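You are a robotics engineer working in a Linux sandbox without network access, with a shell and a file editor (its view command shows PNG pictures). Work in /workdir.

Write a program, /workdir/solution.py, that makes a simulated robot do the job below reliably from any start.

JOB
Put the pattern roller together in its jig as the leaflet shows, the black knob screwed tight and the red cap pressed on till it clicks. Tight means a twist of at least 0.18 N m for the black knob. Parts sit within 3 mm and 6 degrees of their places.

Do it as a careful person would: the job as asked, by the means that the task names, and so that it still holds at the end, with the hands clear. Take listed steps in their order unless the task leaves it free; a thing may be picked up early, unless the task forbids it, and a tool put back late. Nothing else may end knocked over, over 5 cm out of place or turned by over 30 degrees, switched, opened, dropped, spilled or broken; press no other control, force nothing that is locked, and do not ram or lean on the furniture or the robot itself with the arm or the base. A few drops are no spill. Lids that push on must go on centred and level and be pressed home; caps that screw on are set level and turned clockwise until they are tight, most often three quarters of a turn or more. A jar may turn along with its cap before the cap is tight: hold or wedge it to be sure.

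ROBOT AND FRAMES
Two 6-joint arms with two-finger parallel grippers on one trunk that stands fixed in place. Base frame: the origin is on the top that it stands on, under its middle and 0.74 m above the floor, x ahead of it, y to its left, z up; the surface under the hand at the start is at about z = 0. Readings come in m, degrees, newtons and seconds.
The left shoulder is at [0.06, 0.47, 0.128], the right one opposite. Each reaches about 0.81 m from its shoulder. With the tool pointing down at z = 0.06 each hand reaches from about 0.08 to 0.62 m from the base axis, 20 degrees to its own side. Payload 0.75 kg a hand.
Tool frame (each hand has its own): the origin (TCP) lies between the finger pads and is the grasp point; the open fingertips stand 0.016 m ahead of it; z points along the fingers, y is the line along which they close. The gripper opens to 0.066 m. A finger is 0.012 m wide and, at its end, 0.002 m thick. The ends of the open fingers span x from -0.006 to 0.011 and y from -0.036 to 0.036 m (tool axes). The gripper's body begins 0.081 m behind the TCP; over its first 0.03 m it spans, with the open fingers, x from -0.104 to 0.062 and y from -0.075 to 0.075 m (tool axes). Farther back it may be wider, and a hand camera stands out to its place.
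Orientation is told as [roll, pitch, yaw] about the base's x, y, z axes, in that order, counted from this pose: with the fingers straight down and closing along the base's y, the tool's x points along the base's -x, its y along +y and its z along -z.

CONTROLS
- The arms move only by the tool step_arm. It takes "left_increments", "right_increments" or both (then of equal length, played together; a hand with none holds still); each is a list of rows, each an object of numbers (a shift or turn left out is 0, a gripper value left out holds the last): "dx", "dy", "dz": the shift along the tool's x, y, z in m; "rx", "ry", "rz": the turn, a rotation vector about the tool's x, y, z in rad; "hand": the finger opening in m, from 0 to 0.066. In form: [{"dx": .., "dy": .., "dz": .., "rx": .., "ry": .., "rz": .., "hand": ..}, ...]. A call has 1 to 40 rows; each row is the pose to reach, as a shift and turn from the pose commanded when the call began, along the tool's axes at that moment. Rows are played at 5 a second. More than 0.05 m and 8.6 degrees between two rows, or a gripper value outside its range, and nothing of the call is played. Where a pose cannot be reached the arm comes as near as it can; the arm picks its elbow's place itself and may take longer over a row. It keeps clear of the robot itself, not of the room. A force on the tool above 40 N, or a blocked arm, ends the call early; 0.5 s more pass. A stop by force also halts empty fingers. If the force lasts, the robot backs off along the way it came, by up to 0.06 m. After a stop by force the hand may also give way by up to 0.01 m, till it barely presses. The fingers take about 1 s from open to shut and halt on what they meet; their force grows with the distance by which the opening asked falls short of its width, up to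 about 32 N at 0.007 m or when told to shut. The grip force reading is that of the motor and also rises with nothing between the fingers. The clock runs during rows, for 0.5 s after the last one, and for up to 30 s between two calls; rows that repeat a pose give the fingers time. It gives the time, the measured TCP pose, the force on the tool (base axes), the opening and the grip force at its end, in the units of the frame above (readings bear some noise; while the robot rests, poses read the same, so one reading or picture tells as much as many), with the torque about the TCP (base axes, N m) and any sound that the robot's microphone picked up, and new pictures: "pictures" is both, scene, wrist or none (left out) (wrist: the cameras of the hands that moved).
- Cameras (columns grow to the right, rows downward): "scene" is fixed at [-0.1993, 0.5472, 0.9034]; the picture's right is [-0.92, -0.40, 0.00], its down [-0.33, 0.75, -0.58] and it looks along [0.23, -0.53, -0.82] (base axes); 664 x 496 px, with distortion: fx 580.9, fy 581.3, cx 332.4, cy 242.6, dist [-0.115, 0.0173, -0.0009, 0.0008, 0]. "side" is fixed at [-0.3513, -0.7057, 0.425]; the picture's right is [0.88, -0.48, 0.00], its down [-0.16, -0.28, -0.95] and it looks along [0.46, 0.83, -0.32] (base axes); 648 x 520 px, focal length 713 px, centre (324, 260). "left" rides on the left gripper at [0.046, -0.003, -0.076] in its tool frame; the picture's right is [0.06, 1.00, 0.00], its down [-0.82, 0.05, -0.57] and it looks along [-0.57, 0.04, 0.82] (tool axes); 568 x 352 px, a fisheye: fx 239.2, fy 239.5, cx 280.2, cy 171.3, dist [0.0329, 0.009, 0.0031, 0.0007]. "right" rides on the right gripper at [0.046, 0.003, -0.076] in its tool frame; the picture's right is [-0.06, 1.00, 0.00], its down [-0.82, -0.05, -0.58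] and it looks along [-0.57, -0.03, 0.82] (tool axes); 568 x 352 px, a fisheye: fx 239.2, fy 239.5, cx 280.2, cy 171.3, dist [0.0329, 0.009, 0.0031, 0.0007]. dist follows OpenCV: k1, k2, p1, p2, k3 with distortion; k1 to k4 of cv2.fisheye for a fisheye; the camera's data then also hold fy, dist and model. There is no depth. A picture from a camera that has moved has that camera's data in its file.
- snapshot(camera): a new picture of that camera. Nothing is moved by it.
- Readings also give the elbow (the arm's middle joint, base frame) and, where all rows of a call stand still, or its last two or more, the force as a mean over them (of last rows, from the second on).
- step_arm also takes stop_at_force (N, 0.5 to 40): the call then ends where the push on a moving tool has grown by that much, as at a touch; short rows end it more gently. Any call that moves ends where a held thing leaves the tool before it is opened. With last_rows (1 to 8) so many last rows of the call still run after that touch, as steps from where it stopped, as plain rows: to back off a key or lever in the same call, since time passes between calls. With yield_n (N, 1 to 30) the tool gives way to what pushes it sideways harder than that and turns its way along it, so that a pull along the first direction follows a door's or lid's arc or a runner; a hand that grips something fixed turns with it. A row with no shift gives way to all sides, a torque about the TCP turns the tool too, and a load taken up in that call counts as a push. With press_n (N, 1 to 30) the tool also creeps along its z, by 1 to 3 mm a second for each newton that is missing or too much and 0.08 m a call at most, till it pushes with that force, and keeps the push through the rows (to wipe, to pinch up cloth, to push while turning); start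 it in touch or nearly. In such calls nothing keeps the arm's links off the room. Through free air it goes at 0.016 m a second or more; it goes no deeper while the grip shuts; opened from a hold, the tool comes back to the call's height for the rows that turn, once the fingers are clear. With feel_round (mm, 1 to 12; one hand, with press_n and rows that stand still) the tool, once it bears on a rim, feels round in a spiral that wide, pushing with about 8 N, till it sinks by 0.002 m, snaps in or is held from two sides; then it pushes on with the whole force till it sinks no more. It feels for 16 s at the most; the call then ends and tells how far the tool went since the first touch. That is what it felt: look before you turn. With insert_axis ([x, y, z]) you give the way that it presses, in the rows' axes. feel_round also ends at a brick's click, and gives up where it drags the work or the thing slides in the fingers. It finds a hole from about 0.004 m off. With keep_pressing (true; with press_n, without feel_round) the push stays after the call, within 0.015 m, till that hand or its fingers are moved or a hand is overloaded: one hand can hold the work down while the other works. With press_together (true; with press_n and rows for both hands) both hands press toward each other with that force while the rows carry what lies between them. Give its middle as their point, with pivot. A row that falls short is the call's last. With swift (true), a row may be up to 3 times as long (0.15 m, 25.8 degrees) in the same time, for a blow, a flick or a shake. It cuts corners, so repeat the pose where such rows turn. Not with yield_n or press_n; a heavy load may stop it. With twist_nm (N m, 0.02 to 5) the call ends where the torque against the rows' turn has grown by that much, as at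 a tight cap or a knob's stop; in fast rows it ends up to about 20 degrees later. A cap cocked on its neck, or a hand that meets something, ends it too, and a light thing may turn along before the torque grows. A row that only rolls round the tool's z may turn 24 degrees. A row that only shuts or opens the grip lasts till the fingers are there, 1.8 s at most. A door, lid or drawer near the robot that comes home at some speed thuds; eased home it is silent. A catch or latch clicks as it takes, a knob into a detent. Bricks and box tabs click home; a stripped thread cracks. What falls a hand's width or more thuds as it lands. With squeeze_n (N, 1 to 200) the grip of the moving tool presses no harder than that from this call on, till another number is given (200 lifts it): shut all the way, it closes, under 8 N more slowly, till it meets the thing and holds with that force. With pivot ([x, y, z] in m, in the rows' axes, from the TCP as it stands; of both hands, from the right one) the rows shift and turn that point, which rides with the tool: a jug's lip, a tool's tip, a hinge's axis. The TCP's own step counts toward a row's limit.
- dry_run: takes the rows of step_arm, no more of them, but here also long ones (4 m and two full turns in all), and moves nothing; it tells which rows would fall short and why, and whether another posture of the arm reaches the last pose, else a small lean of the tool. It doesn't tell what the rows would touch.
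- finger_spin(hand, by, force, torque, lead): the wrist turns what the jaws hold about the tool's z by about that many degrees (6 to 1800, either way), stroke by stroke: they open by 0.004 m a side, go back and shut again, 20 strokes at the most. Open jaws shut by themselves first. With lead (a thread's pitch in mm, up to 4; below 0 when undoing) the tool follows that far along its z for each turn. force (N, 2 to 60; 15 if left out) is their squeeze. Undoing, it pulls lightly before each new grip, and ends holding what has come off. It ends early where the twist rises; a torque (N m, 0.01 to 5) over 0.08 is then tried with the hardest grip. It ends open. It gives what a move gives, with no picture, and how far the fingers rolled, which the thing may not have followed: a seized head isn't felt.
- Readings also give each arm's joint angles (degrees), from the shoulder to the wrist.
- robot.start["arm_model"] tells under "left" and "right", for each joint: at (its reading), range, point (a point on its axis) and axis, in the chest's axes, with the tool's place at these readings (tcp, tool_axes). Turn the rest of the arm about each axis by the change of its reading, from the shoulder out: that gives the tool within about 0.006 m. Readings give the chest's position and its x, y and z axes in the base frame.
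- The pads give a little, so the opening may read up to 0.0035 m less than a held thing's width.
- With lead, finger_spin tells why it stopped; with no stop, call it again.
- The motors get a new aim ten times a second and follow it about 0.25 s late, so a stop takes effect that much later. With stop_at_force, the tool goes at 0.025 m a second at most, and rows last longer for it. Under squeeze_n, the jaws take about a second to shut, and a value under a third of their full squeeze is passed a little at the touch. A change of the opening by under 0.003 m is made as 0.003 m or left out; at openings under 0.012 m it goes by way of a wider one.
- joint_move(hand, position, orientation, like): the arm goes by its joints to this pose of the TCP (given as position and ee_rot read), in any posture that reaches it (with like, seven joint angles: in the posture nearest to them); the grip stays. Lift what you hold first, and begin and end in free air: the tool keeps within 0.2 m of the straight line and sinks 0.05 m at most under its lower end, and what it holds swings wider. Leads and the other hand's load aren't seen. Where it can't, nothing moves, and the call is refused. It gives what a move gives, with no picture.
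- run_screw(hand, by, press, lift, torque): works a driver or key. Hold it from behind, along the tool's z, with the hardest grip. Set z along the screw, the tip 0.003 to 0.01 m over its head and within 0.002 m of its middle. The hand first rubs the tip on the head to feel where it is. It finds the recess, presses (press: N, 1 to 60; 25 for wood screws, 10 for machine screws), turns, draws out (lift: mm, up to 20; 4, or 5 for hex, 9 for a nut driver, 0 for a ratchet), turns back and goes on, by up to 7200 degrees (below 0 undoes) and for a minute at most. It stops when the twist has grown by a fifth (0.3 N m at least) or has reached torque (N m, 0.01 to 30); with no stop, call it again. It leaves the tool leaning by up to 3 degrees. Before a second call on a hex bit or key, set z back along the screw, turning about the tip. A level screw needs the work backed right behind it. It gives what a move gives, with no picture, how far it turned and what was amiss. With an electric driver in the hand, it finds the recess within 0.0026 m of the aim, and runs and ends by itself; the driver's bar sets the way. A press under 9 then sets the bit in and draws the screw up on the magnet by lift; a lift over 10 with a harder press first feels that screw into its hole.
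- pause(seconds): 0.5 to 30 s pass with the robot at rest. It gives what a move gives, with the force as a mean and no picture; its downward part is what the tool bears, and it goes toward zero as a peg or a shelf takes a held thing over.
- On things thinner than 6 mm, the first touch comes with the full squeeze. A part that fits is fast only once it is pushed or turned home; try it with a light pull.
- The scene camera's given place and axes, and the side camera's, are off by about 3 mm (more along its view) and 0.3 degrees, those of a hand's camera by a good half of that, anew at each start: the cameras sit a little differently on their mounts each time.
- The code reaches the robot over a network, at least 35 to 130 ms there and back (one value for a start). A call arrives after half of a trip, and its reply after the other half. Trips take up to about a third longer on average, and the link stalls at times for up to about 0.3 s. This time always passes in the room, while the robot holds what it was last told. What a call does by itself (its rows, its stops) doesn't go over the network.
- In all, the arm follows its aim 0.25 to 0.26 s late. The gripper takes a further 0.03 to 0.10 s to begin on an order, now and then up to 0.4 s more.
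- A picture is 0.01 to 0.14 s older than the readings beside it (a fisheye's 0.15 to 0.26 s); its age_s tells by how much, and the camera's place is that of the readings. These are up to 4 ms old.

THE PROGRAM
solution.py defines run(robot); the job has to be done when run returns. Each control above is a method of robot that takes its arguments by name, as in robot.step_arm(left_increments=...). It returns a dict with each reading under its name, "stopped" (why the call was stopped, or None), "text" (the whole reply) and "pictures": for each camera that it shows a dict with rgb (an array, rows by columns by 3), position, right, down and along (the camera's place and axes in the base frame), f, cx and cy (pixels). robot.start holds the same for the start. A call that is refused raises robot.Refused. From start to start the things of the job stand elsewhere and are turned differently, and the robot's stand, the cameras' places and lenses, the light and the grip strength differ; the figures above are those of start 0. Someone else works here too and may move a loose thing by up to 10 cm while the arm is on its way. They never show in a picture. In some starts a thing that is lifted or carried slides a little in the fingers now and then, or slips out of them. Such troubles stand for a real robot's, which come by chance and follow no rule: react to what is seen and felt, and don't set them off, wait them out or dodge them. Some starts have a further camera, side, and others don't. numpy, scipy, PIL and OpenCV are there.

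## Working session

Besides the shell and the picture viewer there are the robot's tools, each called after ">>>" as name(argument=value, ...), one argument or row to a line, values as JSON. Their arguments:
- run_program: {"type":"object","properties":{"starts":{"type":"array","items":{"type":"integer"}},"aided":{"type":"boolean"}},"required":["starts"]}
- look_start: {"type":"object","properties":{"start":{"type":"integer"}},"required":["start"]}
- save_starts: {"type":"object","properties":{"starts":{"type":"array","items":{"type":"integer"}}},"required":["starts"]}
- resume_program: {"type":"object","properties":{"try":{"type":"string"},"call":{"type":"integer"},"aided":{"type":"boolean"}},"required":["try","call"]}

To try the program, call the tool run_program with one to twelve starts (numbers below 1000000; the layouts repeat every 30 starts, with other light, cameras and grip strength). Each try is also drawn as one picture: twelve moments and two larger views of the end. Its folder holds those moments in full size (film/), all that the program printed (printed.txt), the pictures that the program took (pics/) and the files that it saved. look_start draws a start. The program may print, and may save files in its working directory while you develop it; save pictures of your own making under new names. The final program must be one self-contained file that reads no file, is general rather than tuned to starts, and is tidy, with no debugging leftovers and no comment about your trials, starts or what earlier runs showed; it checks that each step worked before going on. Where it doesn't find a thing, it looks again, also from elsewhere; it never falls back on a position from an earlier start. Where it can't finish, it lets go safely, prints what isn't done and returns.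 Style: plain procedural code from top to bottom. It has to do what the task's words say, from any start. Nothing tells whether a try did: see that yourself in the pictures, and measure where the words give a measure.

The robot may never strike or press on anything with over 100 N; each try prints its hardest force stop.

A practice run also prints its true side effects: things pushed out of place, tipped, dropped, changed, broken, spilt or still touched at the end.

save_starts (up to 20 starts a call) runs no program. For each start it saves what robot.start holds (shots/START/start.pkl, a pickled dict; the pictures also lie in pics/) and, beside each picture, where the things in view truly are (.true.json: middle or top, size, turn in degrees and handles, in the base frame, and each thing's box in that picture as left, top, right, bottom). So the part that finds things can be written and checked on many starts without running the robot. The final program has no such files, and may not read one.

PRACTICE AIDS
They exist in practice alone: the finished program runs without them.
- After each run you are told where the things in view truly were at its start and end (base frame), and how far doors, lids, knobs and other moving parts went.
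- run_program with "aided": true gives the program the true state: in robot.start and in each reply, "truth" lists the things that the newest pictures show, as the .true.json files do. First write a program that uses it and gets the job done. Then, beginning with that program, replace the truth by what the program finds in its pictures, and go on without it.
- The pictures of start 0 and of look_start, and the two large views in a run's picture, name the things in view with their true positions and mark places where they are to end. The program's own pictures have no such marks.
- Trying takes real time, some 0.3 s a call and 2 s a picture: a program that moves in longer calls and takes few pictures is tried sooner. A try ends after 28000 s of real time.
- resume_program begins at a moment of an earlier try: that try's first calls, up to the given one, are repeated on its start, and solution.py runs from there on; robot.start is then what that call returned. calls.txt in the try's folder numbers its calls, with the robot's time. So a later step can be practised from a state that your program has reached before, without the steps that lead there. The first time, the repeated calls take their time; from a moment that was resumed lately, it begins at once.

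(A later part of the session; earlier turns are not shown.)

```bash
cd /workdir && cat src/20_shapes.py src/25_things.py src/30_vision.py
```

```text
# ---------------------------------------------------------------- shapes of the things
# A shape is a list of convex solids (to tell what hides what) and a table of short edge pieces:
# point, direction, the normals of the two faces that meet there, whether the crease shows,
# the colour step that is expected across it (zeros where any will do) and by how many pixels it shows inward.

ANY = (0, 0, 0, 0)
BRIGHTER = (0.58, 0.58, 0.58, 0)


def pieces(starts, ends, first, second, crease, contrast, spacing):
    rows = []
    for a, b, one, two in zip(starts, ends, first, second):
        length = norm(b - a)
        count = max(1, int(length / spacing))
        for share in (np.arange(count) + 0.5) / count:
            rows.append(np.r_[a + share * (b - a), (b - a) / length, one, two, crease, contrast])
    return rows


def circle(radius, z, y=0.0):
    angles = np.linspace(0, 2 * np.pi, int(20 + 1.6 * radius), endpoint=False)
    return np.c_[radius * np.cos(angles), y + radius * np.sin(angles), z + 0 * angles] * MM


def oblong(half_x, half_y, z):
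    return np.array([(half_x, half_y, z), (-half_x, half_y, z), (-half_x, -half_y, z), (half_x, -half_y, z)]) * MM


def solid(loops, creases=(-1,), contrast=ANY, spacing=2.5 * MM):
    """A convex solid through outlines that are given from the bottom up."""
    loops, up = np.array(loops), np.tile((0.0, 0.0, 1.0), (len(loops[0]), 1))
    onward = np.roll(loops, -1, 1)
    walls = np.cross(onward[:-1] - loops[:-1], loops[1:] - loops[:-1])
    faces = np.concatenate([[-up], walls / norm(walls, axis=2, keepdims=True), [up]])
    rows = []
    for level, loop in enumerate(loops):
        shows = level - len(loops) in creases
        rows += pieces(loop, onward[level], faces[level], faces[level + 1], shows, contrast, spacing)
        if level and norm(loop[0] - loops[level - 1, 0]) > 3 * MM:
            rows += pieces(loops[level - 1], loop, faces[level], np.roll(faces[level], 1, 0), 0, contrast, spacing)
    anchors = np.concatenate([loops[:1], loops])
    planes = np.c_[faces.reshape(-1, 3), np.sum(faces * anchors, 2).ravel()]
    return SimpleNamespace(edges=np.array(rows), planes=[planes[len(up) - 1:1 - len(up)]])


def lathed(profile, y=0.0, **options):
    unit = circle(max(radius for radius, _ in profile), 0)
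    return solid([unit * radius * MM / unit[0, 0] + (0, y * MM, z * MM) for radius, z in profile], **options)


def hole(loop, contrast=ANY):
    up = np.tile((0.0, 0.0, 1.0), (len(loop), 1))
    return SimpleNamespace(edges=np.array(pieces(np.roll(loop, -1, 0), loop, up, up, 1, contrast, 2.5 * MM)), planes=[])


def pierced(body, loops):
    """A convex body with a chamfered hole through it, whose outlines are given from the bottom up."""
    bore = solid([loop[::-1] for loop in loops], creases=(-2,), spacing=1.8 * MM)
    walls = bore.planes[0][1:-1].reshape(len(loops) - 1, -1, 4)
    return SimpleNamespace(edges=np.vstack([body.edges, bore.edges]),
                           planes=[np.vstack([body.planes[0], side]) for side in walls.transpose(1, 0, 2)])


def joined(*parts):
    return SimpleNamespace(edges=np.vstack([part.edges for part in parts]),
                           planes=[planes for part in parts for planes in part.planes])


def hidden(shape, points, eye, margin):
    """Which points lie behind the shape, grown by the margin, as seen from the eye (all in its frame)."""
    result = np.zeros(len(points), bool)
    for planes in shape.planes:
        height = points @ planes[:, :3].T - planes[:, 3] - margin
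        rate = (eye - points) @ planes[:, :3].T
        with np.errstate(divide='ignore', invalid='ignore'):
            crossing = -height / rate
        enter = np.where(rate < 0, crossing, 0).max(1)
        leave = np.where(rate >= 0, crossing, 1).min(1)
        result |= np.maximum(enter, 0) < np.minimum(leave, 1)
    return result


def visible_edges(shape, eye):
    """The edge pieces that show from the eye, each with the direction that leads off its face."""
    edges = shape.edges
    first = np.sum((eye - edges[:, :3]) * edges[:, 6:9], 1) > 0
    second = np.sum((eye - edges[:, :3]) * edges[:, 9:12], 1) > 0
    keep = (first != second) | (first & (edges[:, 12] > 0))
    edges = edges[keep]
    outward = np.where(second[keep, None], np.cross(edges[:, 3:6], edges[:, 9:12]), -np.cross(edges[:, 3:6], edges[:, 6:9]))
    flipped = np.sum(outward * (edges[:, 6:9] - edges[:, 9:12]), 1) * np.where(second[keep], 1, -1) < -1e-9
    outward[flipped] *= -1
    clear = ~hidden(shape, edges[:, :3], eye, -0.2 * MM)
    return edges[clear, :3], edges[clear, 3:6], outward[clear], edges[clear, 13:]


def pin_shape(y, top):
    pin = lathed([(3, FRAME_TOP), (3, top - 0.8), (2.3, top)], y, creases=(), spacing=3.5 * MM)
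    pin.edges = pin.edges[(pin.edges[:, 2] > (FRAME_TOP + 1) * MM) & (pin.edges[:, 2] < (top - 0.1) * MM)]
    return joined(pin, hole(circle(2.3, top, y)[::-1], BRIGHTER))


def jig_shape():
    frame = solid([oblong(18, 75, 30), oblong(18, 75, FRAME_TOP)], contrast=(0.15, 0.45, 0.88, 0.5), spacing=3.5 * MM)
    frame.edges = frame.edges[frame.edges[:, 2] > 30.5 * MM]
    block = solid([oblong(55, 95, 0), oblong(55, 95, 30)], creases=(), contrast=(1.0, 0, -1.2, 0), spacing=6 * MM)
    return joined(frame, block, *(pin_shape(*pin) for pin in (AXLE, INK_PIN, POST)))


def fingers_shape(gap):
    tips = []
    for side in (-1, 1):
        loops = [oblong(16.0, 7.7, -24) + (0.65 * MM, side * (gap / 2 + 11.5 * MM), 0),
                 oblong(4.95, 0.85, 16.2) + (3.75 * MM, side * (gap / 2 + 0.8 * MM), 0)]
        tips.append(solid(loops, creases=(), contrast=(-0.58, -0.58, -0.58, 0), spacing=1.5 * MM))
        tips[-1].edges = tips[-1].edges[tips[-1].edges[:, 2] > -20 * MM]
    return joined(*tips)


def kind(shape, face, width, height, colour, leeway, period=0, flats=0):
    """A sort of thing: its shape with the origin under its middle, the outlines of its top and that top's colour.

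    It fits the same way every period degrees and can be gripped every flats degrees; 0 stands for any angle."""
    return SimpleNamespace(shape=shape, face=face, width=width * MM, height=height * MM, looks=[(colour, leeway)],
                           period=period * DEG, flats=flats * DEG)


def ring_kind(colour):
    body = lathed([(25.3, 0), (25, 13), (24, 14)], creases=(-2,))
    body.edges = body.edges[np.abs(body.edges[:, 2] - 13 * MM) < 0.01 * MM]
    bore = [oblong(half, half, z) for half, z in ((10.75, 0), (9.25, 2), (9.25, 12.8), (10.75, 14))]
    return kind(pierced(body, bore), [circle(25, 14), oblong(9.8, 9.8, 14)], 51, 14, colour, (0.3, 0.22, 0.8), 90)


def round_kind(profile, bore, colour, leeway, *more):
    radius, height = profile[-1]
    face = [circle(radius, height)] + [circle(bore, height)] * (bore > 0)
    shape = joined(lathed(profile, spacing=2 * MM), *(hole(loop, BRIGHTER) for loop in face[1:]), *more)
    return kind(shape, face, 2 * max(radius for radius, _ in profile), height, colour, leeway)


def all_kinds():
    core = [oblong(7.8, 7.8, 56), circle(3.2, 56)]
    plate = [oblong(18, 75, 6)] + [circle(3.75, 6, y) for y, _ in (AXLE, INK_PIN, POST)]
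    kinds = {
        'jig': kind(jig_shape(), [oblong(55, 95, 30), oblong(18, 75, 30)], 110, 30, (0.38, -0.25, 0), (0.15, 0.13, 0.6), 360),
        'blue ring': ring_kind((-0.45, 0.6, -0.5)),
        'orange ring': ring_kind((0.52, -0.58, 0)),
        'teal ring': ring_kind((-1.1, 0, -0.3)),
        'red ring': ring_kind((0.95, 0, -0.2)),
        'collar': round_kind([(11.5, 0), (11.6, 7.4), (11.1, 8)], 4.3, (0.2, -0.7, 0), (0.13, 0.27, 1.0)),
        'core': kind(joined(solid([oblong(9, 9, 0), oblong(9, 9, 54), core[0]]), hole(core[1], BRIGHTER)),
                     core, 18, 56, (0.02, -0.04, 0.4), (0.1, 0.1, 0.4), 90, 90),
        'grip': round_kind([(14, 0), (14, 68), (11, 72)], 3.75, (0.24, -0.34, 0.05), (0.1, 0.13, 0.5)),
        'ink roller': round_kind([(8, 64), (8, 71)], 3.5, (0.02, -0.04, 0.4), (0.1, 0.1, 0.4), lathed([(13, 7), (13, 64)])),
        'side plate': kind(joined(solid([oblong(18, 75, 0), plate[0]]), *(hole(loop, BRIGHTER) for loop in plate[1:])),
                           plate, 36, 6, (0, 0, 0.3), (0.12, 0.12, 1.0), 360, 180),
        'red cap': round_kind([(8.55, 0.8), (8.7, 14.2)], 0, (0.8, -0.12, -0.2), (0.3, 0.18, 0.8)),
        'knob': round_kind([(15.7, 5.2), (15.7, 15.7), (14, 18)], 4.1, (0, 0, -0.6), (0.15, 0.15, 0.9)),
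    }
    kinds['ink roller'].width = 26 * MM
    kinds['collar'].looks.append(((0.03, -0.15, 0.55), (0.1, 0.25, 0.25)))  # brass that mirrors a lamp
    return kinds


KINDS = all_kinds()
HOLD = shift(3.75 * MM, 0, 16 * MM)  # the point of the tool where the fingertips bear on a part
CORNER = np.array([-1.2, 0, 16.2]) * MM  # the corner of the fingertips that is lowest when they lean toward the camera's side


# ---------------------------------------------------------------- fitting shapes to pictures

EDGE_NOISE = 0.4
EDGE_COUNT = 40


def project(lens, points):
    """Pixels of points that are given in the frame of a fisheye camera."""
    radius = np.hypot(points[..., 0], points[..., 1]) + 1e-12
    angle = np.arctan2(radius, points[..., 2])
    scale = angle * np.polyval([*lens['dist'][::-1], 1], angle ** 2) / radius
    return points[..., :2] * scale[..., None] * (lens['f'], lens['fy']) + (lens['cx'], lens['cy'])


def sample(image, pixels, border=cv2.BORDER_REPLICATE):
    pixels = np.float32(pixels)
    return cv2.remap(image, pixels[..., 0], pixels[..., 1], cv2.INTER_LINEAR, borderMode=border)


def edge_profiles(view, shape, placed, reach, screens):
    """Edge strength across every visible piece of a shape, and how each piece moves with the shape's pose."""
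    points, along, outward, contrast = visible_edges(shape, inv(placed)[:3, 3])
    seen = carry(placed, points)
    pixels = project(view.lens, seen)
    keep = sample(view.clear, pixels[None], cv2.BORDER_CONSTANT)[0] > 0.99 if len(pixels) else np.zeros(0, bool)
    for other, where in screens:
        keep &= ~hidden(other, carry(inv(where), seen), inv(where)[:3, 3], 0.8 * MM)
    if keep.sum() < 8:
        return None
    points, along, outward, contrast, pixels = points[keep], along[keep], outward[keep], contrast[keep], pixels[keep]
    slopes = np.stack([project(view.lens, carry(placed, points + 1e-5 * axis)) - pixels for axis in np.eye(3)], 2) / 1e-5
    tangent = np.einsum('nij,nj->ni', slopes, along)
    tangent /= norm(tangent, axis=1, keepdims=True) + 1e-9
    normal = tangent[:, ::-1] * (1, -1)
    normal *= np.sign(np.einsum('ni,nij,nj->n', normal, slopes, outward))[:, None]
    gradient = np.einsum('ni,nij->nj', normal, slopes)
    pixels, contrast = pixels - contrast[:, 3:] * normal, contrast[:, :3]
    offsets = np.arange(-reach - 1, reach + 1.1, 0.5)
    line = pixels[:, None] + offsets[:, None] * normal[:, None]
    colours = np.mean([sample(view.image, line + aside * tangent[:, None]) for aside in (-1.2, 0, 1.2)], 0)
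    change = colours[:, :-2] - colours[:, 2:]
    strength = np.where(contrast.any(1)[:, None], np.einsum('nmc,nc->nm', change, contrast), norm(change, axis=2))
    padded = np.pad(colours.mean(2), ((0, 0), (1, 1)), 'edge')
    peak = (strength[:, 1:-1] >= strength[:, :-2]) & (strength[:, 1:-1] > strength[:, 2:])
    bend = strength[:, :-2] - 2 * strength[:, 1:-1] + strength[:, 2:]
    place = offsets[2:-2] + 0.25 * (strength[:, :-2] - strength[:, 2:]) / np.minimum(bend, -1e-6) * peak
    relative = (strength[:, 1:-1] - 2.5) / (padded[:, 3:-3] + 40)
    weight = peak * np.sqrt(np.clip(relative / 0.25, 0, 1)) * sample(view.clear, line[:, 2:-2], cv2.BORDER_CONSTANT)
    return SimpleNamespace(place=place, weight=weight, jacobian=np.c_[gradient, np.cross(points, gradient)],
                           points=points, pixels=pixels, normal=normal)


def fit(view, shape, guess, covariance, screens=()):
    """The pose of a shape in the camera's frame: a search within the covariance, then least squares.

    Gives the pose, the information that the picture holds on it, and the share of its edges that were found."""
    random = np.random.default_rng(0)
    root, stiffness, placed = np.linalg.cholesky(covariance), inv(covariance), guess
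    lost = SimpleNamespace(pose=guess, information=np.zeros((6, 6)), share=0.0, count=0)
    edges = edge_profiles(view, shape, placed, 2, screens)
    if edges is None:
        return lost
    doubt = np.sqrt(np.mean(np.sum((edges.jacobian @ root) ** 2, 1)))
    while doubt > 0.6:
        reach = int(min(3 * doubt + 3, 40))
        edges = edge_profiles(view, shape, placed, reach, screens)
        if edges is None:
            return lost
        grid = np.arange(-reach, reach + 0.1, 0.5)
        blur = max(0.7, doubt / 3.5)
        score = (edges.weight[:, :, None] * np.exp(-0.5 * ((grid[:, None] - grid) / blur) ** 2)).max(1)
        steps = np.r_[np.zeros((1, 6)), random.normal(size=(2500, 6)) @ root.T]
        index = np.clip(np.rint(2 * (steps @ edges.jacobian.T + reach)).astype(int), 0, len(grid) - 1)
        strayed = steps + step_of(inv(guess) @ placed)
        merit = 40 * score[np.arange(len(score)), index].mean(1) - 0.5 * np.sum(strayed @ stiffness * strayed, 1)
        placed = placed @ motion(steps[merit.argmax()])
        known = edges.jacobian.T @ edges.jacobian / len(score)
        root = np.linalg.cholesky(inv(inv(root @ root.T) + known / (0.35 * doubt) ** 2))
        doubt = np.sqrt(np.mean(np.sum((edges.jacobian @ root) ** 2, 1)))
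    for width in (1.5, 1.1, 0.8, 0.6, 0.6):
        edges = edge_profiles(view, shape, placed, 4, screens)
        if edges is None:
            return lost
        rows = np.arange(len(edges.place))
        best = (edges.weight * np.exp(-0.5 * (edges.place / (1.5 * width)) ** 2)).argmax(1)
        miss, found = edges.place[rows, best], edges.weight[rows, best]
        weight = found / (1 + (miss / width) ** 2) ** 2
        weight = weight / (EDGE_NOISE ** 2 * max(1, weight.sum() / EDGE_COUNT))
        information = edges.jacobian.T * weight @ edges.jacobian
        pull = edges.jacobian.T @ (weight * miss) - stiffness @ step_of(inv(guess) @ placed)
        placed = placed @ motion(np.linalg.solve(information + stiffness, pull))
    good = (np.abs(miss) < 1.0) & (found > 0.25)
    return SimpleNamespace(pose=placed, information=information, share=good.mean(), count=int(good.sum()),
                           edges=edges, miss=miss, found=found)


def clear_part(lens, mount, gap):
    """1 where a hand's picture shows the room, 0 on the fingers and outside the lens's circle."""
    wedge = [(9, 0, 16), (-1, 0, 16), (9, 2, 16), (-1, 2, 16), (-27, 7, -58), (22, 7, -58), (21, 27, -46), (-22, 27, -46)]
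    root = [(-27, 7, -58), (25, 8, -44), (26, 22, -46), (25, 27, -55), (20, 30, -72), (-27, 30, -72), (20, 8, -72)]
    clear = np.zeros(lens['rgb'].shape[:2], np.float32)
    cv2.circle(clear, (int(lens['cx']), int(lens['cy'])), 276, 1.0, -1)
    clear[[0, 1, -2, -1]] = 0
    fingers = np.zeros(clear.shape, np.uint8)
    shares = np.linspace(0, 1, 6)[:, None, None, None]
    for side in (-1, 1):
        for corners in (wedge, root):
            corners = (np.array(corners) * MM + (0, gap / 2, 0)) * (1, side, 1)
            points = (shares * corners[:, None] + (1 - shares) * corners).reshape(-1, 3)
            pixels = np.rint(project(lens, carry(inv(mount), points))).astype(np.int32)
            cv2.fillConvexPoly(fingers, cv2.convexHull(pixels), 1)
    return clear * (1 - cv2.dilate(fingers, np.ones((7, 7))))


def view_of(lens, mount, gap):
    """A picture, and its tones: log red over green, log blue over green and log brightness, with grey at zero."""
    image = cv2.GaussianBlur(np.float32(lens['rgb']), (0, 0), 0.6)
    clear = clear_part(lens, mount, gap)
    logs = np.log(cv2.GaussianBlur(image, (0, 0), 0.8) + 10)
    tones = np.dstack([logs[..., 0] - logs[..., 1], logs[..., 2] - logs[..., 1], logs.mean(2)])
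    shown = tones[(clear > 0) & (tones[..., 2] > 4)]
    grey = shown[norm(shown[:, :2], axis=1) < 0.17]
    tones -= np.median(grey, 0) if len(grey) > 500 else np.float32((0, 0, 4.8))
    return SimpleNamespace(lens=lens, image=image, clear=clear, tones=tones)


def likeness(tones, sort):
    misses = [np.sum(((tones - colour) / leeway) ** 2, -1) for colour, leeway in sort.looks]
    return np.exp(-0.5 * np.min(misses, 0)).astype(np.float32)


def directions(image):
    """The edges of a picture as doubled angles, so that both of their senses count alike."""
    slope_x, slope_y = (np.atleast_3d(cv2.Sobel(image, cv2.CV_32F, *order)) / 8 for order in ((1, 0), (0, 1)))
    return (slope_x ** 2 - slope_y ** 2).sum(2), (2 * slope_x * slope_y).sum(2), (slope_x ** 2 + slope_y ** 2).sum(2)


def candidates(view, camera, sort, middle, reach, count):
    """The likeliest poses of a thing that stands near a point, from the picture redrawn as seen from straight above."""
    size = np.abs(sort.face[0][:, :2]).max()
    cell = max(0.8 * MM, size / 45)
    margin = int(norm(sort.face[0][:, :2], axis=1).max() / cell) + 8
    line = np.arange(-int(reach / cell) - margin, int(reach / cell) + margin + 1) * cell
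    ground = np.dstack([*np.meshgrid(line, line), np.full((len(line),) * 2, sort.height)]) + middle
    pixels = project(view.lens, carry(inv(camera), ground))
    tones, clear = sample(view.tones, pixels), sample(view.clear, pixels, cv2.BORDER_CONSTANT)
    alike = likeness(tones, sort) * clear
    cosine, sine, power = directions(tones)
    cosine, sine = (part * clear / (power + 0.03 ** 2) for part in (cosine, sine))
    yaws = np.arange(0, sort.period or 1e-3, max(5 * DEG, 3.5 * MM / size))
    scores = []
    for yaw in yaws:
        face = np.zeros((2 * margin + 1,) * 2, np.uint8)
        loops = [np.rint(16 * (carry(shift(yaw=yaw), loop)[:, :2] / cell + margin)).astype(np.int32) for loop in sort.face]
        cv2.fillPoly(face, loops, 1, shift=4)
        around = np.float32(cv2.dilate(face, np.ones((11, 11))) - face)
        face = np.float32(face)
        rim_cosine, rim_sine, rim = directions(cv2.GaussianBlur(face, (0, 0), 0.7))
        outline = cv2.filter2D(cosine, -1, rim_cosine / rim.sum()) + cv2.filter2D(sine, -1, rim_sine / rim.sum())
        scores.append(outline + cv2.filter2D(alike, -1, face / face.sum() - 0.6 * around / around.sum()))
    scores = np.array(scores)[:, margin:-margin, margin:-margin]
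    best, line, poses = scores.max(0), line[margin:-margin], []
    for _ in range(count):
        row, column = np.unravel_index(best.argmax(), best.shape)
        if best[row, column] < 0.25:
            break
        poses.append(shift(middle[0] + line[column], middle[1] + line[row], middle[2], yaws[scores[:, row, column].argmax()]))
        cv2.circle(best, (int(column), int(row)), int(sort.width / 2 / cell), 0, -1)
    return poses


def merit_of(view, sort, result):
    """How well a fit's edges and the colour of its top agree with a sort of thing, from 0 to 1."""
    outer = np.concatenate([sort.face[0] * (share, share, 1) for share in (0.7, 0.8, 0.9)])
    pixels = project(view.lens, carry(result.pose, outer))[None]
    tones = sample(view.tones, pixels)[sample(view.clear, pixels, cv2.BORDER_CONSTANT) > 0.99]
    if result.count < 12 or not len(tones):
        return 0.0
    return result.share * float(likeness(np.median(tones, 0), sort)) ** 0.25
```

```bash
cd /workdir && cat src/40_belief.py src/50_motion.py
```

```text
# ---------------------------------------------------------------- where hand, jig and part truly are
# Each arm keeps a Kalman filter of five times six numbers and two more: the offsets of its joint readings, of its
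# camera on the mount and of the jig, the error of the present reading, the offset of the part that it is going for,
# and the lean of its base.

OFFSETS, MOUNT, JIG, READING, PART, LEAN = (slice(first, first + 6) for first in range(0, 36, 6))
JOINTS = [0, 1, 3, 4, 5, 6]


def make_arm(start, side):
    model, lens = start['arm_model'][side], start['pictures'][side]
    chest = pose(start['chest position'], np.transpose(start['chest axes']))
    axes = np.array(model['axis'])[JOINTS] @ chest[:3, :3].T
    tool = chest @ pose(model['tcp'], Rotation.from_matrix(np.transpose(model['tool_axes'])).as_matrix())
    facing = Rotation.from_matrix(np.transpose([lens['right'], lens['down'], lens['along']])).as_matrix()
    zero = np.radians(model['at'])[JOINTS]
    doubt = block_diag(np.diag(np.radians([1.2, 0.7, 0.7, 3.5, 1.5, 3.5]) ** 2), spread(1.7, 1.7, 3.2, 0.25, 0.25, 0.25),
                       np.zeros((18, 18)), np.eye(2) * (0.5 * DEG) ** 2)
    return SimpleNamespace(side=side, sign=1 if side == 'left' else -1, zero=zero, joints=zero, tool_at_zero=tool,
                           axes=axes / norm(axes, axis=1, keepdims=True), limits=np.radians(model['range'])[JOINTS],
                           points=carry(chest, np.array(model['point'])[JOINTS]),
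                           mount=inv(tool) @ pose(lens['position'], facing), state=np.zeros(32), doubt=doubt,
                           jig=None, part=None, load=None, placed=[], around=[])


def renew(arm, block, doubt):
    arm.state[block], arm.doubt[block], arm.doubt[:, block] = 0, 0, 0
    arm.doubt[block, block] = doubt


def take_reading(arm, reply):
    read = pose(reply[arm.side + '_position'], tool_axes(*reply[arm.side + '_ee_rot']))
    joints = inverse(arm, read, np.radians(reply[arm.side + '_joint angles'])[JOINTS])
    travel = norm(joints - arm.joints)
    if travel > 1e-5:
        arm.doubt[OFFSETS, OFFSETS] += np.eye(6) * travel * (0.06 * DEG) ** 2
        renew(arm, READING, spread(0.15, 0.15, 0.2, 0.07, 0.07, 0.07))
    arm.joints, arm.gap = joints, reply[arm.side + '_finger_gap']


def base_lean(arm, state):
    rotation, foot = turn((*state[LEAN], 0)), arm.points[0] * (1, 1, 0)
    return pose(foot - rotation @ foot, rotation)


def tool_pose(arm, state=None):
    state = arm.state if state is None else state
    return base_lean(arm, state) @ forward(arm, arm.joints + state[OFFSETS])[0] @ motion(state[READING])


def mount_pose(arm, state=None):
    return arm.mount @ motion((arm.state if state is None else state)[MOUNT])


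def camera_pose(arm, state=None):
    return tool_pose(arm, state) @ mount_pose(arm, state)


def jig_pose(arm, state=None):
    return arm.jig @ motion((arm.state if state is None else state)[JIG])


def part_pose(arm, state=None):
    return arm.part @ motion((arm.state if state is None else state)[PART])


def in_camera(arm, pose_of):
    """Turns a function that gives a pose from a state into one that gives it in the camera's frame."""
    return lambda state: inv(camera_pose(arm, state)) @ pose_of(arm, state)


def slopes_of(predict, state):
    back = inv(predict(state))
    return np.transpose([step_of(back @ predict(state + 1e-4 * unit)) for unit in np.eye(len(state))]) / 1e-4


def expected_doubt(arm, predict, own):
    slopes = slopes_of(predict, arm.state)
    return slopes @ arm.doubt @ slopes.T + own


def learn(arm, predict, own, result):
    """Takes a fit into the filter. predict gives the fitted pose from a state, own is the doubt of that."""
    state = arm.state
    for _ in range(3):
        slopes = slopes_of(predict, state)
        before = slopes @ arm.doubt @ slopes.T + own
        gain = arm.doubt @ slopes.T @ inv(before)
        state = arm.state + gain @ (step_of(inv(predict(state)) @ result.pose) + slopes @ (state - arm.state))
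    after = inv(inv(before) + result.information)
    arm.state, arm.doubt = state, arm.doubt - gain @ (before - after) @ gain.T


def track(arm, view, shape, predict, own, screens=(), share=0.6, count=12):
    """Fits a shape where the filter expects it, and learns from it if enough of its edges show there."""
    result = fit(view, shape, predict(arm.state), expected_doubt(arm, predict, own), screens)
    if result.share < share or result.count < count:
        return False
    learn(arm, predict, own, result)
    return True


def learn_mount(arm, view):
    whole = SimpleNamespace(lens=view.lens, image=view.image, clear=np.ones_like(view.clear))
    return track(arm, whole, fingers_shape(arm.gap), lambda state: inv(mount_pose(arm, state)),
                 spread(0.1, 0.1, 0.1, 0.05, 0.05, 0.05), share=0.7)


def screens_of(arm, jig=True, load=True):
    """What may hide something from the hand's camera, as shapes with their poses in the camera's frame."""
    screens = [(arm.load.sort.shape, inv(mount_pose(arm)) @ arm.load.pose)] if load and arm.load else []
    if arm.jig is not None:
        seen = inv(camera_pose(arm)) @ jig_pose(arm)
        screens += [(part.sort.shape, seen @ part.pose) for part in arm.placed] + [(KINDS['jig'].shape, seen)] * jig
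    return screens


def track_jig(arm, view, pushes=(0.2, 6)):
    """Follows the jig, which may have been pushed by about so many mm."""
    doubt = arm.doubt
    for push in pushes:
        arm.doubt = doubt.copy()
        arm.doubt[JIG, JIG] += spread(push, push, 0, 0, 0, push / 2)
        if track(arm, view, KINDS['jig'].shape, in_camera(arm, jig_pose), spread(0.05, 0.05, 0.1, 0.03, 0.03, 0.03),
                 screens_of(arm, jig=False), count=30):
            return True
    arm.doubt = doubt
    return False


def discover_jig(arm, view, middle, reach):
    """Looks for the jig without knowing where it is, either way round."""
    sort, camera, best = KINDS['jig'], camera_pose(arm), None
    for found in candidates(view, camera, sort, middle, reach, 2):
        for guess in (found, found @ shift(yaw=np.pi)):
            seen = inv(camera) @ guess
            for doubt in (spread(4, 4, 8, 4, 4, 3), spread(2, 2, 4, 3, 3, 1)):
                result = fit(view, sort.shape, seen, doubt, [(part.sort.shape, seen @ part.pose) for part in arm.placed])
                seen = result.pose
            if result.share > 0.7 and result.count > (best.count if best else 70):
                best = result
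    if best:
        arm.jig = upright(camera @ best.pose)
        arm.jig[2, 3] = TABLE
        renew(arm, JIG, spread(20, 20, 1, 0.1, 0.1, 6))
        learn(arm, in_camera(arm, jig_pose), spread(0.5, 0.5, 0.5, 0.3, 0.3, 0.3), best)
    return best is not None


def range_doubt(sort, seen):
    """The doubt of a fit along the line of sight, where half a pixel in size makes millimetres."""
    sight = inv(seen)[:3, 3] - (0, 0, sort.height)
    error = np.r_[sight, 0, 0, 0] * norm(sight) / (200 * sort.width)
    return np.outer(error, error)


def locate(arm, view, sort, middle, reach):
    """Things of a sort that stand near a point and at about its height, the surest first."""
    camera, screens, things = camera_pose(arm), screens_of(arm), []
    for guess in candidates(view, camera, sort, np.array(middle), reach, 3):
        seen = inv(camera) @ guess
        result = fit(view, sort.shape, seen, spread(2, 2, 2, 0.5, 0.5, 5 if sort.period else 0.01), screens)
        things.append(SimpleNamespace(sort=sort, pose=upright(camera @ result.pose), fit=result, merit=merit_of(view, sort, result)))
    return sorted(things, key=lambda thing: -thing.merit)


def follow_part(arm, thing):
    """Takes a thing that was just located into the filter."""
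    arm.part = thing.pose
    renew(arm, PART, spread(10, 10, 6, 0.3, 0.3, 8 if thing.sort.period else 0.01))
    own = spread(0.3, 0.3, 0.3, 0.3, 0.3, 1) + 4 * range_doubt(thing.sort, thing.fit.pose)
    learn(arm, in_camera(arm, part_pose), own, thing.fit)


def track_part(arm, view, sort):
    predict = in_camera(arm, part_pose)
    own = spread(0.15, 0.15, 0.15, 0.3, 0.3, 0.5) + range_doubt(sort, predict(arm.state))
    return track(arm, view, sort.shape, predict, own, screens_of(arm), share=0.5)


def rest_part(arm, supports):
    """Tells the filter that the part stands on the nearest of these heights, if one is near."""
    height = part_pose(arm)[2, 3]
    miss = min((support - height for support in supports), key=abs)
    if abs(miss) < 4.5 * MM:
        index = PART.start + 2
        gain = arm.doubt[index] / (arm.doubt[index, index] + (0.4 * MM) ** 2)
        arm.state, arm.doubt = arm.state + gain * miss, arm.doubt - np.outer(gain, arm.doubt[index])


def see_load(arm, view):
    """Measures how the held part sits between the fingers, where it may have slid down or swung."""
    load, mount = arm.load, mount_pose(arm)
    seen = inv(mount) @ load.pose
    own = 5 * range_doubt(load.sort, seen)
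    slopes = slopes_of(lambda step: HOLD @ motion(step) @ inv(HOLD) @ load.pose, np.zeros(6))
    down = np.r_[tool_pose(arm)[2, :3], 0, 0, 0] * 3 * MM
    best = None
    for slide in (spread(0.15, 0.05, 0.15, 0.1, 0.2, 0.1), spread(1, 0.3, 1, 1, 5, 2) + np.outer(down, down)):
        doubt = load.doubt + slopes @ slide @ slopes.T
        doubt[5, 5] += (slide[2, 2] / load.sort.width ** 2) * (load.sort.flats == 0 < load.sort.period)
        result = fit(view, load.sort.shape, seen, doubt + own, screens_of(arm, load=False))
        if best is None or result.count > best.count * 1.12 + 2:
            best, prior = result, doubt
    if best.share < 0.45 or best.count < 10:
        return False
    gain = prior @ inv(prior + own)
    load.pose = load.pose @ motion(gain @ step_of(inv(seen) @ best.pose))
    load.doubt = prior - gain @ (prior + own - inv(inv(prior + own) + best.information)) @ gain.T
    return True
# ---------------------------------------------------------------- moving
# Friction leaves each joint short of its command. Each arm keeps the command that it last gave and, for
# either way of each joint, the lead that the command needs; it learns these leads as it goes.

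ROW_KEYS = ('dx', 'dy', 'dz', 'rx', 'ry', 'rz')
OPEN = 0.066


def call(arm, control, **options):
    try:
        reply = getattr(arm.robot, control)(**options)
    except arm.robot.Refused as refusal:
        raise Setback(str(refusal))
    if arm.side + '_position' in reply:
        take_reading(arm, reply)
    arm.heard += reply.get('heard') or ''
    return reply


def holds(arm):
    return arm.load is not None and arm.gap > arm.load.gap - 4 * MM


def rows_for(arm, commands):
    back = inv(forward(arm, arm.command)[0])
    return [dict(zip(ROW_KEYS, map(float, step_of(back @ forward(arm, joints)[0])))) for joints in commands]


def in_short_rows(arm, commands):
    rows, last = [], arm.command
    for command in commands:
        step = step_of(inv(forward(arm, last)[0]) @ forward(arm, command)[0])
        count = int(max(norm(step[:3]) / 0.042, norm(step[3:]) / (7.5 * DEG))) + 1
        rows += list(np.linspace(last, command, count + 1)[1:])
        last = command
    return rows


def play(arm, commands, hand=None, picture=False, **options):
    """Sends joint commands as rows and keeps track of the command. Gives the last reply."""
    commands = in_short_rows(arm, commands)
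    for first in range(0, len(commands), 40):
        batch = commands[first:first + 40]
        rows = rows_for(arm, batch)
        if hand is not None:
            rows = [dict(row, hand=float(hand)) for row in rows]
        wanted = 'wrist' if picture and first + 40 >= len(commands) else 'none'
        reply = call(arm, 'step_arm', pictures=wanted, **{arm.side + '_increments': rows}, **options)
        arm.command = batch[-1]
        if reply['stopped'] or 'out of reach' in reply['text']:
            arm.command = arm.joints + arm.leads.mean(0) * ('now the measured' not in reply['text'])
            arm.anchored = False
            raise Setback(reply['stopped'] or 'the arm fell short')
    if arm.load and not holds(arm):
        raise Setback('the part has left the fingers')
    return reply


def anchor(arm):
    """Gives the arm a known command at the place where it is. Only in free air."""
    joints = arm.joints + arm.leads.mean(0)
    where = forward(arm, joints)[0]
    angles = Rotation.from_matrix(where[:3, :3] @ np.diag([-1.0, 1.0, -1.0])).as_euler('xyz', degrees=True)
    like = np.insert(np.degrees(joints), 2, 0)
    call(arm, 'joint_move', hand=arm.side, position=where[:3, 3].tolist(), orientation=angles.tolist(), like=like.tolist())
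    arm.command, arm.anchored = joints, True


def joint_path(arm, targets, stride):
    """Joint readings along straight lines through true tool poses, easing in and out of each."""
    joints, path = arm.joints + arm.state[OFFSETS], []
    here = forward(arm, joints)[0]
    for target in inv(base_lean(arm, arm.state)) @ targets:
        way, swing = target[:3, 3] - here[:3, 3], step_of(inv(here) @ target)[3:]
        length = max(norm(way) / stride, norm(swing) / (5.5 * DEG))
        count = max(1, int(np.ceil(length * 1.3)) + (length > 0.4))
        for share in np.arange(1, count + 1) / count:
            share -= 0.3 * np.sin(2 * np.pi * share) / (2 * np.pi)
            joints = inverse(arm, pose(here[:3, 3] + share * way, here[:3, :3] @ turn(share * swing)), joints)
            path.append(joints - arm.state[OFFSETS])
        here = target
    return path


def move(arm, *targets, stride=0.03, free=True, **options):
    """Moves the tool through true poses. free tells that nothing is touched, so the leads can be learnt."""
    start, reached, command, way, commands = arm.joints, arm.joints, arm.command, np.zeros(6), []
    for goal in joint_path(arm, targets, stride):
        going = np.abs(goal - reached) > 0.04 * DEG
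        way = np.where(going, np.sign(goal - reached), way)
        reached = np.where(going, goal, reached)
        command = np.where(going, goal + np.where(way > 0, arm.leads[1], arm.leads[0]), command)
        commands.append(command)
    reply = play(arm, commands + [command] * (1 + bool(options.get('picture'))), **options)
    if free and arm.anchored:
        far = min(1.0, norm(arm.joints - start) / (15 * DEG))
        for joint in np.flatnonzero(way):
            side = int(way[joint] > 0)
            change = np.clip(reached[joint] - arm.joints[joint], -0.8 * DEG, 0.8 * DEG) * (0.45 + 0.55 * far)
            arm.leads[side, joint] += change
            width = way[joint] * (arm.leads[side, joint] - arm.leads[1 - side, joint] - 0.5 * far * change)
            arm.leads[1 - side, joint] = arm.leads[side, joint] - way[joint] * np.clip(width, 0.05 * DEG, 2.5 * DEG)
    return reply


def miss_of(arm, target, point=(0, 0, 0)):
    """How far a point of the tool is from where it would be at the target, and by what angle the tool is off."""
    here = tool_pose(arm)
    return carry(here, point) - carry(target, point), norm(step_of(inv(target) @ here)[3:])


def settle(arm, target, point, tolerance, height_weight=0.4):
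    """Repeats a move in free air till a point of the tool is where it should be."""
    for attempt in range(8):
        offset, angle = miss_of(arm, target, point)
        if norm(offset * (1, 1, height_weight)) < tolerance * (1 + attempt / 8) and angle < 0.7 * DEG:
            return
        move(arm, target)


def joints_for(arm, targets):
    """Joint readings for true poses, one after the other, or None where the arm would be stretched or at a limit."""
    joints, path = arm.joints + arm.state[OFFSETS], []
    wrist = carry(inv(arm.tool_at_zero), arm.points[4])
    for target in inv(base_lean(arm, arm.state)) @ targets:
        if norm(carry(target, wrist) - arm.points[1]) > 0.578:
            return None
        joints = inverse(arm, target, joints)
        path.append(joints - arm.state[OFFSETS])
        room = np.minimum(path[-1] - arm.limits[:, 0], arm.limits[:, 1] - path[-1])
        if norm(step_of(inv(target) @ forward(arm, joints)[0])) > 1e-4 or room.min() < 2 * DEG:
            return None
    return path


def in_reach(arm, targets):
    """Whether the arm can take these true poses without meeting the robot itself."""
    path = joints_for(arm, targets)
    if path is None:
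        return False
    return 'short' not in call(arm, 'dry_run', **{arm.side + '_increments': rows_for(arm, path + arm.leads.mean(0))})['text']


def set_fingers(arm, gap, rows=5, **options):
    return play(arm, [arm.command] * rows, hand=gap, **options)


def roll(arm, angle, stride, hand=None, **options):
    """Turns the last joint alone, clockwise as seen from above, after setting the fingers if that is asked."""
    count = int(abs(angle) / stride) + 1
    rows = [{'rz': float(angle * row / count)} for row in range(1, count + 1)]
    rows = ([] if hand is None else [{'hand': float(hand)}]) + rows
    reply = call(arm, 'step_arm', **{arm.side + '_increments': rows}, **options)
    arm.command = arm.joints if reply['stopped'] else arm.command + (0, 0, 0, 0, 0, angle)
    arm.anchored = arm.anchored and not reply['stopped']
    if reply['stopped'] and 'torque grew' not in reply['stopped']:
        raise Setback(reply['stopped'])
    return reply


def look(arm, reply=None):
    """The hand camera's view: from a reply that holds one, else from a new picture."""
    if reply is None or arm.side not in reply.get('pictures', {}):
        reply = call(arm, 'snapshot', camera=arm.side)
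    return view_of(reply['pictures'][arm.side], mount_pose(arm), arm.gap)


def look_from(arm, *targets, **options):
    return look(arm, move(arm, *targets, picture=True, **options))


def hand_at(arm, position, pitch=0.0, swing=0.0):
    """A tool pose with the fingers down and the camera toward the arm's own side, leant and swung in degrees."""
    return pose(position, tool_axes(0, pitch, swing - 90 * arm.sign))


def aloft(arm, target=None):
    """The pose straight above this one at which fingers and load pass over everything."""
    target = tool_pose(arm) if target is None else target
    lowest = min((target @ point)[2, 3] for point in [HOLD] + ([arm.load.pose] if arm.load else []))
    return shift(z=max(0.0, TRAVEL - lowest)) @ target


def rise(arm):
    """Takes the hand straight up into free air, where a lost command is set anew."""
    if aloft(arm)[2, 3] - tool_pose(arm)[2, 3] > 0.01:
        move(arm, aloft(arm), stride=0.015)
    if not arm.anchored:
        anchor(arm)


def park(arm):
    """Takes the hand up and back to its own side, out of the other's way."""
    spot = hand_at(arm, (0.2, 0.32 * arm.sign, 0.22))
    if norm(tool_pose(arm)[:3, 3] - spot[:3, 3]) > 0.02:
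        rise(arm)
        move(arm, spot)


def ready_arm(robot, side):
    arm = make_arm(robot.start, side)
    arm.robot, arm.heard, arm.busy = robot, '', False
    arm.leads = (np.outer((-0.5, 0.5), (0.45, 0.8, 0.7, 0.15, 0.2, 0.3)) + (0, -0.4, -0.4, 0, 0, 0)) * DEG
    take_reading(arm, robot.start)
    learn_mount(arm, look(arm, robot.start))
    anchor(arm)
    return arm
```

```bash
cd /workdir && cat src/60_plan.py src/70_find.py
```

```text
# ---------------------------------------------------------------- choosing how to hold a part

PITCHES = (0, -10, 10, -17, 17, -24, 24, -32)


def hand_shape(gap):
    """Fingers, body and camera of the gripper, in the tool's frame."""
    def slab(x, y, z):
        return oblong((x[1] - x[0]) / 2, abs(y[1] - y[0]) / 2, z) + (np.mean(x) * MM, np.mean(y) * MM, 0)
    solids = [[slab((-40, 62), (-75, 75), z) for z in (-160, -81)], [slab((28, 70), (-23, 23), z) for z in (-100, -68)],
              [slab((x, 0), (-28, 28), z) for x, z in ((-105, -160), (-105, -93), (-60, -81))]]
    for side in (-1, 1):
        inner = gap / 2 / MM
        solids.append([slab(x, side * (inner + np.array(y)), z) for x, y, z in
                       (((-27, 26), (7, 30), -81), ((-22, 22), (5, 27), -44), ((-1.2, 8.7), (0, 1.8), 16.2))])
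    return joined(*(solid(loops, spacing=1.0) for loops in solids))


def clearance(hand, tool, points):
    local = carry(inv(tool), points)
    return min((local @ planes[:, :3].T - planes[:, 3]).max(1).min() for planes in hand.planes)


def obstacles(arm, target):
    """Points on the jig, on the parts that are in place and on the loose parts other than this one."""
    jig = jig_pose(arm)
    things = [(KINDS['jig'], jig)] + [(part.sort, jig @ part.pose) for part in arm.placed]
    things += [(thing.sort, thing.pose) for thing in arm.around
               if norm(thing.pose[:2, 3] - target[:2, 3]) > thing.sort.width / 2]
    return np.vstack([carry(where, sort.shape.edges[:, :3]) for sort, where in things])


def grasp_pose(arm, step, stand, pitch, swing):
    """The tool pose that puts the lower corner of the fingertips at the step's height above the part's foot."""
    depth = step.depth if abs(stand[2, 3] - BATTENS) < 3.5 * MM else max(step.depth, 2 * MM)
    point = (0, 0, HOLD[2, 3]) if step.name == 'knob' else HOLD[:3, 3]  # the knob has to lie on the wrist's axis
    tool = hand_at(arm, (0, 0, 0), pitch, swing)
    tool[:3, 3] = stand[:3, 3] + (0, 0, depth + 4 * MM * abs(np.sin(pitch * DEG))) - carry(tool, point)
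    return tool


def swing_of(arm, tool):
    return wrap(np.arctan2(-tool[0, 1], tool[1, 1]) + arm.sign * np.pi / 2) / DEG


def facing_base(arm, stand):
    """A part's distance from the arm's own base, the way from it to that base, and the swing that suits it."""
    inward = arm.points[0, :2] - stand[:2, 3]
    swing = wrap(np.arctan2(inward[1], inward[0]) - arm.sign * np.pi / 2) / DEG
    return norm(inward), inward / norm(inward), 0.6 * swing + 4 * arm.sign


def route_between(start, end):
    """Poses for carrying something from over one place to over another, wide of the trunk."""
    corner = pose((max(start[0, 3], end[0, 3]), start[1, 3] if start[0, 3] < end[0, 3] else end[1, 3], start[2, 3]), start[:3, :3])
    return [start, corner, end] if min(start[0, 3], end[0, 3]) < 0.09 else [start, end]


def plan_seating(arm, step, held, hand, points, room):
    """The turn about its pin with which a part, held this way, can be taken down to its seat; or None."""
    def tool(yaw, z):
        return jig_pose(arm) @ shift(0, step.y, z, yaw) @ inv(held)
    period = step.sort.period
    yaws = np.arange(0, 359 * DEG, period) if period else (np.arange(-60, 61, 15) - swing_of(arm, tool(0, 0))) * DEG
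    for yaw in sorted(yaws, key=lambda yaw: abs(swing_of(arm, tool(yaw, 0)) - arm.sign))[:9 if not period else 2]:
        poses = [tool(yaw, TRAVEL), tool(yaw, step.seat)]
        if joints_for(arm, poses) and clearance(hand, poses[1], points) > min(room, 2 * MM):
            return yaw, poses
    return None


def plan_grasp(arm, step, stand):
    """Pitch, swing, opening and turn for taking a part from where it stands to its seat, the plainest way first."""
    sort, points = step.sort, obstacles(arm, stand)
    distance, inward, inward_swing = facing_base(arm, stand)
    near = np.clip((0.16 - distance) / 0.035, 0, 1)
    square = wrap(yaw_of(stand), sort.flats or sort.period) / DEG if sort.period else inward_swing * (near > 0)
    swings = square + np.arange(-180, 181, sort.flats / DEG or 15)
    ways = [(pitch, swing) for pitch in (PITCHES[:1] if step.name == 'knob' else PITCHES) for swing in swings[np.abs(swings) < 110]]
    ways.sort(key=lambda way: abs(way[0] - 24 * near) + 0.1 * abs(way[1]) + 0.3 * abs(way[1] - square)
              + near * abs(way[1] - inward_swing))
    margin, trials = inward * (4 + step.setbacks) * MM, 0
    for spare, room in ((12 * MM, 3 * MM), (7 * MM, 0.5 * MM), (5 * MM, -2 * MM)):
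        gap = min(OPEN, sort.width + spare)
        hand = hand_shape(gap)
        for pitch, swing in ways:
            grasp = grasp_pose(arm, step, stand, pitch, swing)
            if trials > 5 or clearance(hand, grasp, points) < room or not joints_for(arm, [aloft(arm, grasp), grasp]):
                continue
            seating = plan_seating(arm, step, inv(grasp) @ stand, hand, points, room)
            if seating:
                trials += 1
                descent = [shift(*margin, z) @ grasp for z in np.linspace(0.08, -0.002, 9 if near else 2)]
                transit = route_between(aloft(arm, grasp), seating[1][0]) + seating[1][1:]
                if in_reach(arm, [aloft(arm), aloft(arm, grasp)] + descent + transit):
                    return SimpleNamespace(pitch=pitch, swing=swing, gap=gap, yaw=seating[0], stand=stand)
    return None


# ---------------------------------------------------------------- finding the jig and the parts

def find_jig(arm):
    """Finds the jig, then views it from several sides, which tells where the hand truly is."""
    for x, y in ((0.14, 0.11), (0.18, 0.2), (0.2, 0.05), (0.12, 0.25)):
        view = look_from(arm, aloft(arm), aloft(arm, hand_at(arm, (x, y * arm.sign + 0.03, 0.23), 5)))
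        if not discover_jig(arm, view, np.array([x, (y - 0.11) * arm.sign, TABLE]), 0.2):
            continue
        middle, seen = jig_pose(arm)[:3, 3], 0
        for dx, dy, z, pitch, swing in ((0.02, 0.05, 0.19, 15, 30), (0, 0.05, 0.2, -12, -30), (0, 0.04, 0.165, 0, 0)):
            spot = aloft(arm, hand_at(arm, middle + (dx, dy * arm.sign, z), pitch, swing))
            seen += bool(joints_for(arm, [spot])) and track_jig(arm, look_from(arm, spot))
        if seen >= 2:
            return
    raise Setback('the jig is not to be found')


def same_sight(eye, one, other):
    """Whether two findings lie on one line of sight, so that only one of them can be true."""
    rays = [carry(thing.pose, (0, 0, thing.sort.height)) - eye for thing in (one, other)]
    angle = norm(rays[0] / norm(rays[0]) - rays[1] / norm(rays[1]))
    return angle < max(thing.sort.width / 2.5 / norm(ray) for thing, ray in zip((one, other), rays))


def over_jig(arm, where):
    return all(np.abs((inv(jig_pose(arm)) @ where)[:2, 3]) < KINDS['jig'].face[0][0, :2])


def survey(arm, spot, pitch, supports):
    """Looks at the table round a spot and notes the loose parts that stand there."""
    view = look_from(arm, *route_between(aloft(arm), hand_at(arm, (*spot, 0.18), pitch)), hand=OPEN)
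    things = []
    for name in {step.name for step in arm.to_do}:
        for support in supports:
            height = BATTENS if name == 'side plate' and support == BOARD else support
            things += [thing for thing in locate(arm, view, KINDS[name], (*spot, height), 0.15)
                       if thing.merit > 0.5 and over_jig(arm, thing.pose) == (support == JIG_TOP)]
    arm.around = []
    for thing in sorted(things, key=lambda thing: -thing.merit):
        if not any(same_sight(camera_pose(arm)[:3, 3], thing, other) for other in arm.around):
            arm.around.append(thing)


def sightings(arms, step):
    """Looks for a loose part, first on its own side of the jig, then from other places. Yields arm and thing."""
    home = arms[step.side]
    spots = [(home, (0.11, 0.26 if home.sign > 0 else -0.18), 16, [BOARD])]
    for seeker in (home, home.other):
        spots += [(seeker, (x, y * seeker.sign), pitch, [BOARD, JIG_TOP]) for x, y, pitch in
                  ((0.12, 0.2, 5), (0.03, 0.24, 10), (0.2, 0.27, 10), (0.13, 0.06, 0), (0.21, 0.1, 0))]
    for merit in (0.7, 0.5):
        for seeker, spot, pitch, supports in spots:
            take_over(seeker)
            survey(seeker, spot, pitch, supports)
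            things = [thing for thing in seeker.around if thing.sort is step.sort and thing.merit > merit
                      and sum(norm(thing.pose[:2, 3] - place) < 8 * MM for place in step.misses) < 2]
            if things:
                yield seeker, max(things[:1 + (step.name == 'collar')], key=lambda thing: facing_base(seeker, thing.pose)[0])


def take_over(arm):
    """Gives this arm the room over the jig."""
    park(arm.other)
    arm.busy, arm.other.busy = True, False
    if arm.jig is None:
        find_jig(arm)
```

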